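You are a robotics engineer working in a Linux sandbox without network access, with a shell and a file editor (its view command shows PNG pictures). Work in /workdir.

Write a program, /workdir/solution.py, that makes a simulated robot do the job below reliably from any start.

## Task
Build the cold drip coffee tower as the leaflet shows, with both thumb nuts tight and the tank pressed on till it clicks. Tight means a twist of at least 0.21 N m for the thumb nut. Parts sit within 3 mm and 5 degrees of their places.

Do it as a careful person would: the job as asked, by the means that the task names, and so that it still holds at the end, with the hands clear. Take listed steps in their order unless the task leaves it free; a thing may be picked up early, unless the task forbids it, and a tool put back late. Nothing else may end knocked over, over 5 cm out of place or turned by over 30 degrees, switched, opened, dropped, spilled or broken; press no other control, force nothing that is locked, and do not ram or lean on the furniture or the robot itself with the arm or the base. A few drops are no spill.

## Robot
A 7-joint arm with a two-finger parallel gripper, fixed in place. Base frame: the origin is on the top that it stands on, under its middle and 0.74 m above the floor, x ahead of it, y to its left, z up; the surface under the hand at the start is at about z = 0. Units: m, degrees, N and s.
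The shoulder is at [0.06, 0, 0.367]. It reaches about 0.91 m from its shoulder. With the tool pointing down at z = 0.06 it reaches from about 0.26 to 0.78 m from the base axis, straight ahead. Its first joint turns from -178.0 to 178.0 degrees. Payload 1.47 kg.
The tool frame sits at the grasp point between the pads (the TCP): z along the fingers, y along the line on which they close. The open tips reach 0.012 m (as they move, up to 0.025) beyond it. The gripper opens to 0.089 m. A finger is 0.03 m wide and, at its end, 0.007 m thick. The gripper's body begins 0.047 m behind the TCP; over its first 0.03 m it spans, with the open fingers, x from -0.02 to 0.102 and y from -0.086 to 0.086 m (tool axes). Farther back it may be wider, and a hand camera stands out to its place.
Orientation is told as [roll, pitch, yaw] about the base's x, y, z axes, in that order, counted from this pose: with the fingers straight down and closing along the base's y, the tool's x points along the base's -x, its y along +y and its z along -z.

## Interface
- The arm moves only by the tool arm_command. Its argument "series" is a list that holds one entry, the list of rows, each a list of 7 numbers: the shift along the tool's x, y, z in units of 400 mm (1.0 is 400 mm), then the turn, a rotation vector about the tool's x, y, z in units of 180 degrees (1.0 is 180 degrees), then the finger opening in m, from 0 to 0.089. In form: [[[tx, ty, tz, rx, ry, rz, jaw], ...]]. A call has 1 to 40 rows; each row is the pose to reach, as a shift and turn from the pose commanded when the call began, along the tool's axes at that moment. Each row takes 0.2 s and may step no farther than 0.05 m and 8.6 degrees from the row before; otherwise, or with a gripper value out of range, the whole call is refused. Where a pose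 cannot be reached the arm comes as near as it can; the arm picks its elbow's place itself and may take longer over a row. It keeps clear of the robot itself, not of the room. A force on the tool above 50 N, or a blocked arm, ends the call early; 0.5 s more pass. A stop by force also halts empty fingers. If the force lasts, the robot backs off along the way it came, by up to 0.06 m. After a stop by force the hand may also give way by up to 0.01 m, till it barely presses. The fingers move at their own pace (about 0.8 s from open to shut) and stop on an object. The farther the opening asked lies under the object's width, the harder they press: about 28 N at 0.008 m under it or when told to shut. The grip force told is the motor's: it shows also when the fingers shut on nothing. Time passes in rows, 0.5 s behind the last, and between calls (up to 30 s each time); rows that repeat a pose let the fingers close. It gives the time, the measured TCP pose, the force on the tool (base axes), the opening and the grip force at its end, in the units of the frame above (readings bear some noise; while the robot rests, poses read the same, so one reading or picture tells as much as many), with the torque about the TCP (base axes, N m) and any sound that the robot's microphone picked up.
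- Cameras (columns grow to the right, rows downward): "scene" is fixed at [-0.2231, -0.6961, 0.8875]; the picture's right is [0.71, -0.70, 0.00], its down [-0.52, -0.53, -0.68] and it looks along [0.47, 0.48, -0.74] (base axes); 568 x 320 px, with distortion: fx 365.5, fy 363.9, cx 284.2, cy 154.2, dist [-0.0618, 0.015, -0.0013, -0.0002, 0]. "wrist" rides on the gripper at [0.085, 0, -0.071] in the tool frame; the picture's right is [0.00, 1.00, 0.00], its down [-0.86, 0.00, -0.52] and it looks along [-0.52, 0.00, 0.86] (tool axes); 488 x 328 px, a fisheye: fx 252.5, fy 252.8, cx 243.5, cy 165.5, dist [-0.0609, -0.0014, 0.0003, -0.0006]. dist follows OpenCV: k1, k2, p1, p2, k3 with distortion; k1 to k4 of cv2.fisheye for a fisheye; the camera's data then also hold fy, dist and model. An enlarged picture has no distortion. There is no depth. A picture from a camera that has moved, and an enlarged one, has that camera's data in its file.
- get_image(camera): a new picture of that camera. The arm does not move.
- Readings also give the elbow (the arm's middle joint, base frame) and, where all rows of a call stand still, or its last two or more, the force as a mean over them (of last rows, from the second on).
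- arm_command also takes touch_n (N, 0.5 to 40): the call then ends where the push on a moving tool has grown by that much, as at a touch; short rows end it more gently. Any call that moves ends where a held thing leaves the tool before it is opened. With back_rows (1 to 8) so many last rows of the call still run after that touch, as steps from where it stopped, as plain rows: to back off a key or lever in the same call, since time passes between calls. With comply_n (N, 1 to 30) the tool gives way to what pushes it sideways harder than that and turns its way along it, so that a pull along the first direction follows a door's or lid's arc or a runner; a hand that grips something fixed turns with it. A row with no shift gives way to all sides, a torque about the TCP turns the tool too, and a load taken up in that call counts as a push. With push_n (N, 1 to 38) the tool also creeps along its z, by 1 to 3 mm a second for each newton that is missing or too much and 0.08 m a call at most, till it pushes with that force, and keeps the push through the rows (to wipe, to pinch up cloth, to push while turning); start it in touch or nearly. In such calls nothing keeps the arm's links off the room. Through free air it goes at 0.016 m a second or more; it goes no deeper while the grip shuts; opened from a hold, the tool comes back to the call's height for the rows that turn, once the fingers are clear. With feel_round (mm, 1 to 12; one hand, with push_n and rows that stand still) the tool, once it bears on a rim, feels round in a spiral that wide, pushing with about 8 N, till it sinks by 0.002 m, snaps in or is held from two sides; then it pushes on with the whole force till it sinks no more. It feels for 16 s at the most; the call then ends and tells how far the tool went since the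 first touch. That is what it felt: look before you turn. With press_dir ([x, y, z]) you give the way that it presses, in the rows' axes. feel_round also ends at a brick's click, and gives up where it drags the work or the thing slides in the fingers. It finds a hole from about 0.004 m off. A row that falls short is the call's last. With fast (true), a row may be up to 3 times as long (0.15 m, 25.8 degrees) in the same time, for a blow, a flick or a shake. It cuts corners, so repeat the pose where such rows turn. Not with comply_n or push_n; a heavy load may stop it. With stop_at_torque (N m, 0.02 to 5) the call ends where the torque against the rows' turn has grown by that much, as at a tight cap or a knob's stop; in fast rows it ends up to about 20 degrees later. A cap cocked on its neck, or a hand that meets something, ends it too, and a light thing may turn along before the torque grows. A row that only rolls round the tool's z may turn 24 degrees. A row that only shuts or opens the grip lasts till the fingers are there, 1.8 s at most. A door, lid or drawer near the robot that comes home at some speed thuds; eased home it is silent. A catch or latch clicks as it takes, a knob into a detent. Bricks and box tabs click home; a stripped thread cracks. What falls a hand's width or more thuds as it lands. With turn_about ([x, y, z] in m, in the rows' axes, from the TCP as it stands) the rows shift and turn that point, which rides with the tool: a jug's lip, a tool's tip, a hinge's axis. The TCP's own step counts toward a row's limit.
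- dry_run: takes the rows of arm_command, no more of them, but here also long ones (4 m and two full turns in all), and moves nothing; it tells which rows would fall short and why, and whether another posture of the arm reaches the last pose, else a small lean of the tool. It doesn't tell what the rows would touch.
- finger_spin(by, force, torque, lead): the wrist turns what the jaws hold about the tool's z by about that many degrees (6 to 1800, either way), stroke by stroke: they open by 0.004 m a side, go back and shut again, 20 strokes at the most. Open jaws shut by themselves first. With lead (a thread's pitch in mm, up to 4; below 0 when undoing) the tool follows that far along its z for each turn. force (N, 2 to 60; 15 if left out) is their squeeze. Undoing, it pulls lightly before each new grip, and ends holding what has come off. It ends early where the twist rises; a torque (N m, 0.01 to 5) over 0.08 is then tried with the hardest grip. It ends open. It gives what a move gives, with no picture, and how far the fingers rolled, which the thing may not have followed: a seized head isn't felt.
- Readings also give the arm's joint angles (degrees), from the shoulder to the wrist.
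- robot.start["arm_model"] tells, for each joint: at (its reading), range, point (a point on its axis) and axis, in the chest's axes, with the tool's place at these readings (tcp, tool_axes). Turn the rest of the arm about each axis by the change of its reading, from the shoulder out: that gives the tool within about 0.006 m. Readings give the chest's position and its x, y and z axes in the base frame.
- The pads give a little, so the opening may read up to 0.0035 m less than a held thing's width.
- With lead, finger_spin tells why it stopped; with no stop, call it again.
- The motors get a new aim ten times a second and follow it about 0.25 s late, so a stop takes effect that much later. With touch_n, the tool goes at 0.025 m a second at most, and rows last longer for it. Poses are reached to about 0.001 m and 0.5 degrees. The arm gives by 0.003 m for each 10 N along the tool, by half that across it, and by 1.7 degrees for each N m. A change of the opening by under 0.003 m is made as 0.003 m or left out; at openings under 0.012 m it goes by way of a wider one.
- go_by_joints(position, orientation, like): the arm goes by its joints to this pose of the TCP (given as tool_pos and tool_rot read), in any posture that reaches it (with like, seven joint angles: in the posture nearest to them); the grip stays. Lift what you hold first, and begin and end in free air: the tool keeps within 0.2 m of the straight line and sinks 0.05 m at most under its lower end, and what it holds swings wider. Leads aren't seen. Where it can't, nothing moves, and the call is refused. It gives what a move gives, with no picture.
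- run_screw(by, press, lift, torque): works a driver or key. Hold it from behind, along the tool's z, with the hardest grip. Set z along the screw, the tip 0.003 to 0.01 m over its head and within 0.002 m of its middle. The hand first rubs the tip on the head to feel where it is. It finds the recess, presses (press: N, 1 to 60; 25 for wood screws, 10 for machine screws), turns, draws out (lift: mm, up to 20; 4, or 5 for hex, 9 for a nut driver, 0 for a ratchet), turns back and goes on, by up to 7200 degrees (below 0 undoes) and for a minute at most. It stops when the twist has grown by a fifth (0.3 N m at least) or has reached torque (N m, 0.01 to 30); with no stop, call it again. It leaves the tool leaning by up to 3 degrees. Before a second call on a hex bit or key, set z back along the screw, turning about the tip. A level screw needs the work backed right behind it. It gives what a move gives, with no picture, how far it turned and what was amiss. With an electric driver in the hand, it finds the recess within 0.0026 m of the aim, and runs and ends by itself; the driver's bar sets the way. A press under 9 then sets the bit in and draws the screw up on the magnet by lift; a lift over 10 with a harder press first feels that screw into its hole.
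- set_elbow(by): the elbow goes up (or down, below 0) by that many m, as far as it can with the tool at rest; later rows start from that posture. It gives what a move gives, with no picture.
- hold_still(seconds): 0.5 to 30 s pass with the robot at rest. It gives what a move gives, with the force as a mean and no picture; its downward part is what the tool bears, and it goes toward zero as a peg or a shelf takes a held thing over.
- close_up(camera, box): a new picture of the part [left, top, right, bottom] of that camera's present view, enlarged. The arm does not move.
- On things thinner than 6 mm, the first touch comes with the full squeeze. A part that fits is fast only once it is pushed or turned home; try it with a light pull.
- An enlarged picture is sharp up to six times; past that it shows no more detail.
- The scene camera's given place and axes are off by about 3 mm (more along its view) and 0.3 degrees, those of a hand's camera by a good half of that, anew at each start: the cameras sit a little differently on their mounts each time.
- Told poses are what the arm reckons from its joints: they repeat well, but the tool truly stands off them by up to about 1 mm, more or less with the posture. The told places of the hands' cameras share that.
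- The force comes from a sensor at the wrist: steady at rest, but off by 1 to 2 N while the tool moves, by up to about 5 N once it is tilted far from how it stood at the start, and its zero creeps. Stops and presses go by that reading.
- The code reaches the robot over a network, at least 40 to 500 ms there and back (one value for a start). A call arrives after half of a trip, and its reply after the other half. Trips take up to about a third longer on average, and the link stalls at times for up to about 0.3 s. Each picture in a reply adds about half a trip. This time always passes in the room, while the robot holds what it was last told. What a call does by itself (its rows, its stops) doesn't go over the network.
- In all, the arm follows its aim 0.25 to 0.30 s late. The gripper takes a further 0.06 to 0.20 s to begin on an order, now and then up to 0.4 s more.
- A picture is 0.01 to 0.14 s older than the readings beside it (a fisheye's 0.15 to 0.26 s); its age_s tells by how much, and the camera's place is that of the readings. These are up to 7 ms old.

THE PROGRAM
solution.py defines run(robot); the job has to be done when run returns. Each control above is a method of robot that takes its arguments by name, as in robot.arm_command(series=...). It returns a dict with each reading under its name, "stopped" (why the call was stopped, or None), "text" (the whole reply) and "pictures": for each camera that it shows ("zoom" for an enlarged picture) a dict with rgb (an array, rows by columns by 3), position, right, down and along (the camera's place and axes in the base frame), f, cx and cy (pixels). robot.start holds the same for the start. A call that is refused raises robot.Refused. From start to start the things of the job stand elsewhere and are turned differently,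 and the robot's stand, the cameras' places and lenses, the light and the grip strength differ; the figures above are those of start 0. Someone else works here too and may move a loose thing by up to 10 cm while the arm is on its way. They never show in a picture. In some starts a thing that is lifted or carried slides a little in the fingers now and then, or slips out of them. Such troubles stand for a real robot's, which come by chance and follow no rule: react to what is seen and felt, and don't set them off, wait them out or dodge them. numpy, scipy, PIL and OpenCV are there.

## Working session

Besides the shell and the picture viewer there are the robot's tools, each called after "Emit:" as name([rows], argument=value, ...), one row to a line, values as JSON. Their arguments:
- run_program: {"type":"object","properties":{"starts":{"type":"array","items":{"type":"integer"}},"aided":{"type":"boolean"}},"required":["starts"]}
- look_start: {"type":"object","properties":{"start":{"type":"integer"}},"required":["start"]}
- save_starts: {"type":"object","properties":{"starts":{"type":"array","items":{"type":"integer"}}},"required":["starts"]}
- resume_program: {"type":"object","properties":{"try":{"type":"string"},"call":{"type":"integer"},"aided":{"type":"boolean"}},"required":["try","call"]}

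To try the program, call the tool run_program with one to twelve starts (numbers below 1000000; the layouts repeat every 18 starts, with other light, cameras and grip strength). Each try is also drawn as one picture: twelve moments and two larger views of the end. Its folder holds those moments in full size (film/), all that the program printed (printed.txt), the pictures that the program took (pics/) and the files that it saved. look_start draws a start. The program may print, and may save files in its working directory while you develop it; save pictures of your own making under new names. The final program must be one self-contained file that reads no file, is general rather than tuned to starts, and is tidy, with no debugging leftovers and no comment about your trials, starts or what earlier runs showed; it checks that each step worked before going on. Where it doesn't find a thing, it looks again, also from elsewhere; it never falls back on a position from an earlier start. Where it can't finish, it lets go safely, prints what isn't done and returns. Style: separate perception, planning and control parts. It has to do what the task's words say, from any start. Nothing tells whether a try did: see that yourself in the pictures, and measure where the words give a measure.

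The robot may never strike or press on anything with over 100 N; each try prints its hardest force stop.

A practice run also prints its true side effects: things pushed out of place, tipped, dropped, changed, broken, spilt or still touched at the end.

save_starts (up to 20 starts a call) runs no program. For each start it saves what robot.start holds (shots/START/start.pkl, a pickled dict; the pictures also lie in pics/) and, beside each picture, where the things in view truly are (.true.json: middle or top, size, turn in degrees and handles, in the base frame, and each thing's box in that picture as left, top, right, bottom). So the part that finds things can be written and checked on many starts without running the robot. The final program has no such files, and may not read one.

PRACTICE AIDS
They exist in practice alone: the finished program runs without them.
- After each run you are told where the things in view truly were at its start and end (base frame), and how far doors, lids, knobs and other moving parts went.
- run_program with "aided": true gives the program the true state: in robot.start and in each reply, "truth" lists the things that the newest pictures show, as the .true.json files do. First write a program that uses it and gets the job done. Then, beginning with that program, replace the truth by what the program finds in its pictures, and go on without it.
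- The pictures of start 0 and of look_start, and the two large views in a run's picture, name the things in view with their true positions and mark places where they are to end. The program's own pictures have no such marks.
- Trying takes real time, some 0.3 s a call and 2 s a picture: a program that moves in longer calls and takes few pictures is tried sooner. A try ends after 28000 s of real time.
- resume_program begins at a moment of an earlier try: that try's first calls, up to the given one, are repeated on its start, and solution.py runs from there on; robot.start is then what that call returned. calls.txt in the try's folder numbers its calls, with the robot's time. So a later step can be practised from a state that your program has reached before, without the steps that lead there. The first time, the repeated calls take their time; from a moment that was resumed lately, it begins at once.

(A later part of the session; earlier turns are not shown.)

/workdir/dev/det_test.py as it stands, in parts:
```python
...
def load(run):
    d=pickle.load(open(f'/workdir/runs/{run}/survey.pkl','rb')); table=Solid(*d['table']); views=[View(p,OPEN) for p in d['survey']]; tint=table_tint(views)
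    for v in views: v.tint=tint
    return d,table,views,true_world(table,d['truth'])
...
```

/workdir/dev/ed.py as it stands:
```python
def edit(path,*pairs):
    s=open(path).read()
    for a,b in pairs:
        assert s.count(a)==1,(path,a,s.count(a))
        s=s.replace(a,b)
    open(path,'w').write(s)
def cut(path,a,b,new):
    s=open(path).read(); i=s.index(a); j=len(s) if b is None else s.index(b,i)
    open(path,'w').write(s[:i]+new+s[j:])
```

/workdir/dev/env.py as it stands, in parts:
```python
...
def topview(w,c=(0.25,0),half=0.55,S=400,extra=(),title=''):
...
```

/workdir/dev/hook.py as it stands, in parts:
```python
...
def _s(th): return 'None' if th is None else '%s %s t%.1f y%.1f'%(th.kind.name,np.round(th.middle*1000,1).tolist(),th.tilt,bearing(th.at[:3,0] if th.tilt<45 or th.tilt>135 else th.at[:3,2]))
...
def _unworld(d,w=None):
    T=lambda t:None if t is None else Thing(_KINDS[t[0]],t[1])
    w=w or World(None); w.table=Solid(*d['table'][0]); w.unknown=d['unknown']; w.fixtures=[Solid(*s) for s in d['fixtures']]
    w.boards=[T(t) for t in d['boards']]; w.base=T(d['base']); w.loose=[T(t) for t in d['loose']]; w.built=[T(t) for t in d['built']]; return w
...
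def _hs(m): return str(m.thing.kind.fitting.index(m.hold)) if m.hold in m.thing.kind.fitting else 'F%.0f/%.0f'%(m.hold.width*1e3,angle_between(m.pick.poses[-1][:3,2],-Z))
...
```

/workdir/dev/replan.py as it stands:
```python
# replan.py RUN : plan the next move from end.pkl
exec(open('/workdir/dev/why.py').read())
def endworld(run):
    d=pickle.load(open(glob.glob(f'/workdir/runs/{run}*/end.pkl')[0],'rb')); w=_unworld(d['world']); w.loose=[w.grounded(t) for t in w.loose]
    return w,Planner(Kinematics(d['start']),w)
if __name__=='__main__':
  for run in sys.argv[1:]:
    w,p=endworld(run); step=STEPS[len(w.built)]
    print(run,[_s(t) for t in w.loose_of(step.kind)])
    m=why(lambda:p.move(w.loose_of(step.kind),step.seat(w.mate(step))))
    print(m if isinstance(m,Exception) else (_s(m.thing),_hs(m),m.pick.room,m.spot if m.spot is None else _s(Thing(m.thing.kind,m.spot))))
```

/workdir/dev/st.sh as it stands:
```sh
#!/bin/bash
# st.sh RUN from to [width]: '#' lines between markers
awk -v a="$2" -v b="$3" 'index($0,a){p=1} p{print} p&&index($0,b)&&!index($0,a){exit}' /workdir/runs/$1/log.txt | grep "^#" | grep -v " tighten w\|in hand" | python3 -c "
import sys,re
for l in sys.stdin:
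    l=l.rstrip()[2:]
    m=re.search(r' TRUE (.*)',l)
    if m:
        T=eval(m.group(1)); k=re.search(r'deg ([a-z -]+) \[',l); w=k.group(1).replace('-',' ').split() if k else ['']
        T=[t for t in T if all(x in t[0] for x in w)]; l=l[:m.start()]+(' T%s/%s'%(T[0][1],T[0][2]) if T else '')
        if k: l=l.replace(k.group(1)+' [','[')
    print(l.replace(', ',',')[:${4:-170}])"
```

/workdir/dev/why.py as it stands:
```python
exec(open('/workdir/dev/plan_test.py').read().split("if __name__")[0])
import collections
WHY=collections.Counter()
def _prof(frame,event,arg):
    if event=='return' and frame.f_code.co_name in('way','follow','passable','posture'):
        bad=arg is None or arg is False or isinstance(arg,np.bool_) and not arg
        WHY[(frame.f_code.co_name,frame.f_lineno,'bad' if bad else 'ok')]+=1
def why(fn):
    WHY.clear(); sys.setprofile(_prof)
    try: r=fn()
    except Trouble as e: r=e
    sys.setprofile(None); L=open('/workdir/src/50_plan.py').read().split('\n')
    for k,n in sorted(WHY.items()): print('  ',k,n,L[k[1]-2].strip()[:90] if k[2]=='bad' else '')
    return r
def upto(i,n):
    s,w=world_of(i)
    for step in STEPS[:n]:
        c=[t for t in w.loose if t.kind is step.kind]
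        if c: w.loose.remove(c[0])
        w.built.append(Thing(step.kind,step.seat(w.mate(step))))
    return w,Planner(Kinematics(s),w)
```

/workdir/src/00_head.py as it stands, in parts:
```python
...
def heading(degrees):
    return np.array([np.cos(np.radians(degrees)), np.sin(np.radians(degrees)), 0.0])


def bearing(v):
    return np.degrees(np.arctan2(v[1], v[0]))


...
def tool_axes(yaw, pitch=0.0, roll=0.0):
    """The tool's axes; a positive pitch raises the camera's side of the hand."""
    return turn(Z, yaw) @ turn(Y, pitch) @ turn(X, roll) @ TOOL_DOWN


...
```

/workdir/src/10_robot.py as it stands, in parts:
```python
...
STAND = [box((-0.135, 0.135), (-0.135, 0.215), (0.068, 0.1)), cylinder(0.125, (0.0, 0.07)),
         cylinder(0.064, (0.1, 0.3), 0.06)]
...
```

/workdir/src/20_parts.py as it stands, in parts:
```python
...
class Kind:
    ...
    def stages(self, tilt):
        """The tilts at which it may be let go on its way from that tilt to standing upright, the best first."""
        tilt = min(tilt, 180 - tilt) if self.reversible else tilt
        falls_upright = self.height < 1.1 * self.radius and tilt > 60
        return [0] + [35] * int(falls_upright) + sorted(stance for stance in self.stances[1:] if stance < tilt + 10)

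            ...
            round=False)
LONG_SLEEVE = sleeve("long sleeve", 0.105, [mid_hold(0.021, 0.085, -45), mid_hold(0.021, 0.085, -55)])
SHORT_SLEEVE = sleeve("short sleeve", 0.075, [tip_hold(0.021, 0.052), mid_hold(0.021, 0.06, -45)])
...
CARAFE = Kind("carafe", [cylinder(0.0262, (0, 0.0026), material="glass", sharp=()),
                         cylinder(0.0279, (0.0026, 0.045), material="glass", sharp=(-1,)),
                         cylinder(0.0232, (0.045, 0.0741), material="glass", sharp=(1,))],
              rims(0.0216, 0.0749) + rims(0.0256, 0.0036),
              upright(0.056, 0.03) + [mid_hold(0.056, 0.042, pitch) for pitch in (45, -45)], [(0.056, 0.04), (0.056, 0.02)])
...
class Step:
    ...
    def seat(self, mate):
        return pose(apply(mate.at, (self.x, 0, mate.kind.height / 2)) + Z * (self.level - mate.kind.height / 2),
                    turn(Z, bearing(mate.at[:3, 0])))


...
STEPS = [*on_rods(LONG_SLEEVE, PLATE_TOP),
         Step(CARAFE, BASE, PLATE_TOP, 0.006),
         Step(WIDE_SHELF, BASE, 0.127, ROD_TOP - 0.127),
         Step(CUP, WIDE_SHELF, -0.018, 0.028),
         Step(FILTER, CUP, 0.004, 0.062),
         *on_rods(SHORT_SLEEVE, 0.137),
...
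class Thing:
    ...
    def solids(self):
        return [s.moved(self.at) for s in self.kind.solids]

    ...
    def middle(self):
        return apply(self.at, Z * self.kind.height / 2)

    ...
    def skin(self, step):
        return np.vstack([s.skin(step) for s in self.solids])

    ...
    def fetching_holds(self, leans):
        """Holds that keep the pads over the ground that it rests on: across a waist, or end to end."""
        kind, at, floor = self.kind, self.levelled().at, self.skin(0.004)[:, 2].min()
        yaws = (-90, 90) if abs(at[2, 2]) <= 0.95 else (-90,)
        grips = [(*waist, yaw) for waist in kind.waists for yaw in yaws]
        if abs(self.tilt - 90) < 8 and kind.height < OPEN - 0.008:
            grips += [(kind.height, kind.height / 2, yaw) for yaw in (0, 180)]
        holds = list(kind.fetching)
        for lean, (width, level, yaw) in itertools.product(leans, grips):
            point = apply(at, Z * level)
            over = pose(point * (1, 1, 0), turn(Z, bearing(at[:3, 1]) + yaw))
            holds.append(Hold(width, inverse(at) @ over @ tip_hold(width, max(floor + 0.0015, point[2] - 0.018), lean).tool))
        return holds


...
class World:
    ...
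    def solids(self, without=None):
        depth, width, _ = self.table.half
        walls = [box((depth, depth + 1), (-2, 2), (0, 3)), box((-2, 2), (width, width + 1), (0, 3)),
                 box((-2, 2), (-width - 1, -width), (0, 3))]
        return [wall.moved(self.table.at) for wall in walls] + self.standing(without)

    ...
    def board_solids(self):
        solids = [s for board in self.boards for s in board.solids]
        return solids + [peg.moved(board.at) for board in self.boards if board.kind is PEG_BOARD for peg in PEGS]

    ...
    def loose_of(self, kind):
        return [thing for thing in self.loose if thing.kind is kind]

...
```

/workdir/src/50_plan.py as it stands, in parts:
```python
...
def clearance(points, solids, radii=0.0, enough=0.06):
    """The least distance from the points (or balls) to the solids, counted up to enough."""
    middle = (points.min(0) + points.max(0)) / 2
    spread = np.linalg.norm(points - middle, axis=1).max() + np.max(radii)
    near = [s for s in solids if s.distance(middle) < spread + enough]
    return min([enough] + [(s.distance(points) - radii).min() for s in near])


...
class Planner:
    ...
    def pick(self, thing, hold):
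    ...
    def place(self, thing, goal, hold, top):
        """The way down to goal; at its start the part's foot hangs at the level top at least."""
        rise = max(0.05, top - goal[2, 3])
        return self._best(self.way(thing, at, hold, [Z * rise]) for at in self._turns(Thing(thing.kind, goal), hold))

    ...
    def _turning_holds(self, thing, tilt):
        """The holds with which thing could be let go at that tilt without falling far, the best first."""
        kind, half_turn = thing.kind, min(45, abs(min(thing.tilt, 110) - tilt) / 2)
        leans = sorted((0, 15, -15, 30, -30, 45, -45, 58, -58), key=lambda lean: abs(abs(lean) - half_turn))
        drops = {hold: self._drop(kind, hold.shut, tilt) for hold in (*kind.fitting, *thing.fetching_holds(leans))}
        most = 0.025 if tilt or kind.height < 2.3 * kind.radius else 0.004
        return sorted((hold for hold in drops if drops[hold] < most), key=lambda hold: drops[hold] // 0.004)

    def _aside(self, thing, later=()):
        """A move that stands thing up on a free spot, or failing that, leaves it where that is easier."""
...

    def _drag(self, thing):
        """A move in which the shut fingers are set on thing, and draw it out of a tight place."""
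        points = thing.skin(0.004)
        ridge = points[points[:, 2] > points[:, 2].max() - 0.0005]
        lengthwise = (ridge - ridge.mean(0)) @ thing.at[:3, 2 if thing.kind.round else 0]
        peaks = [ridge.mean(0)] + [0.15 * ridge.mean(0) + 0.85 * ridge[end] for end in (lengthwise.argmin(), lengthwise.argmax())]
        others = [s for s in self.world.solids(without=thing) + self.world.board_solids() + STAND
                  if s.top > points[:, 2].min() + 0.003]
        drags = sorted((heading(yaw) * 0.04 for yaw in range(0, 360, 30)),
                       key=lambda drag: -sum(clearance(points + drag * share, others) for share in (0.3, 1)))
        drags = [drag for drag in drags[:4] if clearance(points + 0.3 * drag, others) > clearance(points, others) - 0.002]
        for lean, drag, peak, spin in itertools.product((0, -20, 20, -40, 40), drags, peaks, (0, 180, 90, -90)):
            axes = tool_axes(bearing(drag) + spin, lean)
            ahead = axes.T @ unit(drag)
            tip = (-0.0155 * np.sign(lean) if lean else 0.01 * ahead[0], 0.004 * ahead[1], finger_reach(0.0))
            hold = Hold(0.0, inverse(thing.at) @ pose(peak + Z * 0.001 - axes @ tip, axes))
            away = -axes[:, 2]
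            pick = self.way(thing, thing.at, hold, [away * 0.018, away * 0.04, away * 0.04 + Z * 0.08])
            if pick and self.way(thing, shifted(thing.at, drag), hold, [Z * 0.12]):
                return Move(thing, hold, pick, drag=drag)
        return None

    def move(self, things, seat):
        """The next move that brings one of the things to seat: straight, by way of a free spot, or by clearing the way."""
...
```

```bash
cd /workdir && export OMP_NUM_THREADS=1 OPENBLAS_NUM_THREADS=1; dev/st.sh 025_start115 "STEP" "END" 110 | grep "move\|RECOVER\|DRAG" | tail -n +11 | paste - - | sed 's/long sleeve/LS/; s/spot None//' | cut -c1-130 | head -20; cat > /tmp/t5.py <<'EOF'
exec(open('/workdir/dev/replan.py').read().split("if __name__=='__main__':\n  for run")[0])
ims=[]
for r in ('023_start115','025_start115'):
    w,p=endworld(r); t=w.loose_of(LONG_SLEEVE)[0]; ims.append(topview(w,c=t.middle[:2],half=0.25,S=450,title=r))
cv2.imwrite('/workdir/dev/v.png',np.hstack(ims))
for hold in p._turning_holds(t,0)[:40]:
    pk=p.pick(t,hold)
    print('%.0f'%(hold.width*1e3),np.round((t.at@hold.tool)[:3,2],2),pk and round(pk.room,4),end=' | ')
print(); print(LONG_SLEEVE.stages(90), len(p._turning_holds(t,0)),len(p._turning_holds(t,90)))
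print(why(lambda:p._aside(t,LONG_SLEEVE.fitting)))
EOF
python3 /tmp/t5.py | cut -c1-1500
```

```text
RECOVER Trouble the arm was stopped: stopped in row 1: the held thing left the tool; the commanded pose is now	move 7.5s thumb nut
move 7.4s LS [602.8,-67.4,10.4] t90.0 y46.7 hold F0/0 room 15.5 	DRAG [-0.0346 -0.02    0.    ]
move 8.0s LS [579.2,-83.3,10.4] t90.0 y46.3 hold F0/0 room 7.5 	DRAG [0.0346 0.02   0.    ]
move 7.5s LS [602.1,-69.2,10.4] t90.0 y45.3 hold F0/0 room 13.4 	DRAG [-0.0346 -0.02    0.    ]
move 7.7s LS [578.6,-85.4,10.4] t90.0 y45.0 hold F0/0 room 5.8 	DRAG [0.0346 0.02   0.    ]
move 7.6s LS [601.0,-71.0,10.4] t90.0 y44.2 hold F0/0 room 6.0 	DRAG [0.02   0.0346 0.    ]
move 6.6s short sleeve [541.2,43.5,47.5] t0.0 y0.0 hold 0 room 60.0 spot short sleeve [40.0,-420.0,37.5] t0.0 	move 7.3s LS [609.2
DRAG [-0.0346 -0.02    0.    ]	move 6.9s LS [584.3,-74.5,10.4] t90.0 y44.1 hold F0/0 room 8.3 
DRAG [0.0346 0.02   0.    ]	move 7.1s LS [609.6,-59.6,10.4] t90.0 y44.6 hold F0/0 room 21.1 
DRAG [-0.0346 -0.02    0.    ]	move 7.8s LS [585.7,-76.0,10.4] t90.0 y44.2 hold F0/0 room 6.6 
DRAG [0.0346 0.02   0.    ]	move 6.9s LS [609.2,-61.9,10.4] t90.0 y44.7 hold F0/0 room 18.9 
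DRAG [-0.0346 -0.02    0.    ]	move 7.6s LS [584.7,-77.3,10.4] t90.0 y44.3 hold F0/0 room 6.4 
DRAG [0.0346 0.02   0.    ]	move 7.2s LS [608.1,-64.1,10.4] t90.0 y44.6 hold F0/0 room 16.6 
DRAG [-0.0346 -0.02    0.    ]	move 4.6s LS [586.1,-80.0,16.2] t83.5 y42.8 hold F0/0 room 7.8 
DRAG [0.02   0.0346 0.    ]	move 7.8s LS [589.2,-69.7,10.4] t90.0 y42.3 hold F0/0 room 7.6 
DRAG [0.0346 0.02   0.    ]	move 7.4s LS [614.9,-55.1,10.4] t90.0 y42.1 hold F0/0 room 24.9 
DRAG [-0.0346 -0.02    0.    ]	move 7.5s LS [590.9,-70.3,10.4] t90.0 y42.2 hold F0/0 room 6.6 
DRAG [0.0346 0.02   0.    ]	
21 [-0.53 -0.47 -0.71] None | 21 [-0.43 -0.38 -0.82] None | 21 [-0.53 -0.47 -0.71] None | 21 [ 0.53  0.47 -0.71] None | 21 [-0.53 -0.47 -0.71] None | 21 [ 0.53  0.47 -0.71] None | 21 [-0.53 -0.47 -0.71] None | 21 [-0.53 -0.47 -0.71] None | 21 [-0.63 -0.57 -0.53] None | 21 [ 0.63  0.57 -0.53] None | 21 [-0.63 -0.57 -0.53] None | 21 [ 0.63  0.57 -0.53] None | 21 [ 0.63  0.57 -0.53] None | 21 [-0.63 -0.57 -0.53] None | 21 [ 0.63  0.57 -0.53] None | 21 [-0.63 -0.57 -0.53] None | 21 [-0.37 -0.33 -0.87] None | 21 [-0.37 -0.33 -0.87] None | 21 [ 0.37  0.33 -0.87] None | 21 [-0.37 -0.33 -0.87] None | 21 [-0.37 -0.33 -0.87] None | 21 [-0.19 -0.17 -0.97] None | 21 [-0.19 -0.17 -0.97] None | 21 [-0.19 -0.17 -0.97] None | 
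[0, 90] 24 38
   ('way', 182, 'bad') 520 if lowest < 0.0005 or any(np.all(np.less(gap(tool, failed), (0.008, 35))) for failed in se
   ('way', 192, 'bad') 100 else:
None
```

View /workdir/dev/v.png

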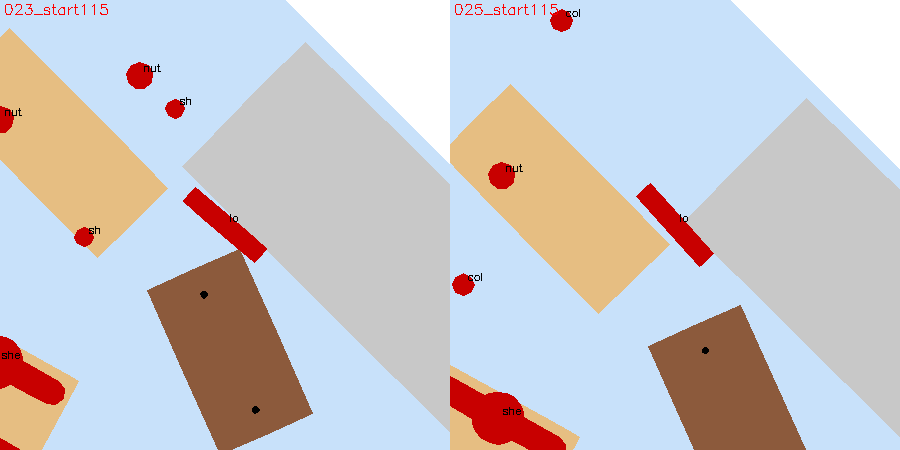

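```bash
cd /workdir && export OMP_NUM_THREADS=1 OPENBLAS_NUM_THREADS=1; cat > /tmp/e3.py <<'EOF'
exec(open('/workdir/dev/ed.py').read())
cut('src/50_plan.py','    def _drag(self, thing):','            axes = tool_axes(bearing(drag)','''    def _ways_out(self, thing):
        """Shifts over the table that bring thing toward open ground, the best first."""
        points = thing.skin(0.005)
        others = [s for s in self.world.solids(without=thing) + self.world.board_solids() + STAND
                  if s.top > points[:, 2].min() + 0.003]
        now, gains = clearance(points, others), {}
        for yaw in bearing(thing.at[:3, 2]) + np.arange(0, 360, 30):
            rooms = (clearance(points + heading(yaw) * 0.02 * k, others) for k in range(1, 11))
            rooms = list(itertools.takewhile(lambda room: room > min(now, 0.002) - 0.002, rooms))
            gains[yaw] = max((room - now - 0.002 * k for k, room in enumerate(rooms)), default=0)
        return [heading(yaw) * length for yaw in sorted(gains, key=gains.get, reverse=True)[:3] if gains[yaw] > 0
                for length in (0.07, 0.035)]

    def _drag(self, thing):
        """A move in which the shut fingers are set on thing, and draw it out of a tight place."""
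        points = thing.skin(0.004)
        ridge = points[points[:, 2] > points[:, 2].max() - 0.0005]
        lengthwise = ridge @ thing.at[:3, 2 if thing.kind.round else 0]
        peaks = [ridge.mean(0)] + [0.15 * ridge.mean(0) + 0.85 * ridge[end] for end in (lengthwise.argmin(), lengthwise.argmax())]
        for drag, lean, peak, spin in itertools.product(self._ways_out(thing), (0, -20, 20, -40, 40), peaks, (0, 180, 90, -90)):
''')
edit('src/20_parts.py',('''        for lean, (width, level, yaw) in itertools.product(leans, grips):
''','''        for depth, lean, (width, level, yaw) in itertools.product((0.018, 0.005)[:1 + (self.tilt > 45)], leans, grips):
'''),('point[2] - 0.018), lean)','point[2] - depth), lean)'),
('''across a waist, or end to end."""''','''across a waist, or end to end.

        Where it lies, shallow holds follow the deep ones."""'''))
EOF
python3 /tmp/e3.py; cat > /tmp/t9.py <<'EOF'
exec(open('/workdir/dev/replan.py').read().split("if __name__=='__main__':\n  for run")[0])
import time
for r in ('023_start115','025_start115','023_start111'):
    w,p=endworld(r); step=STEPS[len(w.built)]; t=w.loose_of(LONG_SLEEVE)[0]; t0=time.time()
    m=p._aside(t,LONG_SLEEVE.fitting); t1=time.time(); d=p._drag(t)
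    print(r,m and (_hs(m),round(m.pick.room,4),_s(Thing(t.kind,m.spot))),'%.0fs'%(t1-t0),'drag',d and (d.drag,_hs(d)),'%.0fs'%(time.time()-t1),np.round(p._ways_out(t)[::2],3).tolist())
w,p=upto(11,2); t=w.loose_of(CARAFE)[0]; print(_s(t))
print(why(lambda:p.move([t],STEPS[2].seat(w.base))))
EOF
timeout 500 python3 /tmp/t9.py | cut -c1-260; for r in 021_start101 023_start119; do dev/st.sh $r "STEP 2" "STEP 3" 130 | grep move; done
```

```text
023_start115 None 19s drag None 0s []
025_start115 None 18s drag (array([0.052 , 0.0469, 0.    ]), 'F0/0') 0s [[0.052, 0.047, 0.0], [-0.052, -0.047, 0.0]]
023_start111 ('F21/47', np.float64(0.0029), 'long sleeve [160.0, -420.0, 52.5] t0.0 y13.4') 2s drag (array([-0.0618, -0.0328,  0.    ]), 'F0/0') 0s [[-0.062, -0.033, 0.0], [-0.037, -0.059, 0.0], [-0.07, 0.003, 0.0]]
carafe [150.0, -607.0, 37.4] t0.0 y70.0
   ('follow', 109, 'ok') 2 
   ('follow', 110, 'bad') 12 return start
   ('way', 182, 'bad') 24 if lowest < 0.0005 or any(np.all(np.less(gap(tool, failed), (0.008, 35))) for failed in se
   ('way', 192, 'bad') 1114 else:
   ('way', 202, 'bad') 12 joints = self.follow(poses, others)
   ('way', 202, 'ok') 2 
the hand cannot get at the carafe
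move 10.0s carafe [147.9,-606.0,36.9] t0.0 y0.0 hold 5 room 36.9 spot None
move 12.9s carafe [148.8,-605.9,37.5] t0.0 y0.0 hold 5 room 34.9 spot None
```

```bash
cd /workdir && export OMP_NUM_THREADS=1 OPENBLAS_NUM_THREADS=1; sed -i 's/np.arange(0, 360, 30):/np.arange(0, 360, 15):/; s/room > min(now, 0.002) - 0.002, rooms/room > min(now, 0) - 0.004, rooms/; s/reverse=True)\[:3\] if gains/reverse=True)[:4] if gains/' src/50_plan.py; cat > /tmp/t9.py <<'EOF'
exec(open('/workdir/dev/replan.py').read().split("if __name__=='__main__':\n  for run")[0])
import time
for r in ('023_start115','025_start115','023_start111'):
    w,p=endworld(r); step=STEPS[len(w.built)]; t=w.loose_of(LONG_SLEEVE)[0]; t1=time.time(); d=p._drag(t)
    print(r,'drag',d and (d.drag,_hs(d)),'%.0fs'%(time.time()-t1),np.round(p._ways_out(t)[::2],3).tolist())
w,p=upto(11,2); t=w.loose_of(CARAFE)[0]
w2=_unworld(pickle.load(open('runs/023_start119/state02.pkl','rb'))['world'])
cv2.imwrite('dev/v.png',np.hstack([topview(x,c=(0.2,-0.4),half=0.4,S=400) for x in (w,w2)]))
for x in (w,w2): print(x.table.at[:2,3],bearing(x.table.at[:3,0]),[(np.round(s.at[:3,3],3).tolist(),np.round(s.half,3).tolist()) for s in x.fixtures[:1]],len(x.fixtures),clearance(t.skin(0.01),x.solids(without=x.loose_of(CARAFE)[0]),enough=0.2))
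EOF
timeout 500 python3 /tmp/t9.py | cut -c1-260
```

```text
023_start115 drag None 0s []
025_start115 drag (array([0.0624, 0.0318, 0.    ]), 'F0/0') 0s [[0.062, 0.032, 0.0], [0.052, 0.047, 0.0], [0.038, 0.059, 0.0], [-0.062, -0.032, 0.0]]
023_start111 drag (array([-0.0618, -0.0328,  0.    ]), 'F0/0') 0s [[-0.062, -0.033, 0.0], [-0.068, -0.016, 0.0], [-0.051, -0.048, 0.0], [-0.037, -0.059, 0.0]]
[ 0.2174 -0.207 ] -45.49999999999998 [([0.553, -0.698, 0.135], [0.415, 0.225, 0.135])] 1 -0.029356247971764476
[ 0.221  -0.2031] -44.5 [([0.391, -0.4, 0.133], [0.21, 0.001, 0.15])] 5 0.0794770623901829
```

View /workdir/dev/v.png

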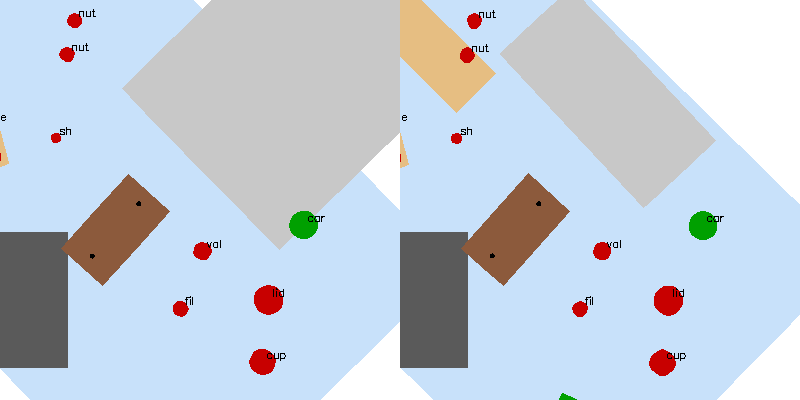

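```bash
cd /workdir; wc -l src/*; ls runs | tail -30
```

```text
   205 src/00_head.py
   138 src/10_robot.py
   342 src/20_parts.py
   143 src/30_view.py
   206 src/32_fit.py
   192 src/35_detect.py
    51 src/40_camera.py
   347 src/50_plan.py
   101 src/70_arm.py
   151 src/75_scout.py
   216 src/80_hand.py
   180 src/85_fitter.py
   111 src/90_build.py
  2383 total
017_start88
017_start89
019_start72
020_start72
021_start100
021_start101
021_start102
021_start104
021_start106
021_start107
021_start92
021_start94
021_start95
021_start96
021_start98
021_start99
023_start108
023_start109
023_start110
023_start111
023_start113
023_start115
023_start117
023_start119
023_start121
023_start122
023_start123
023_start124
024_start111
025_start115
```

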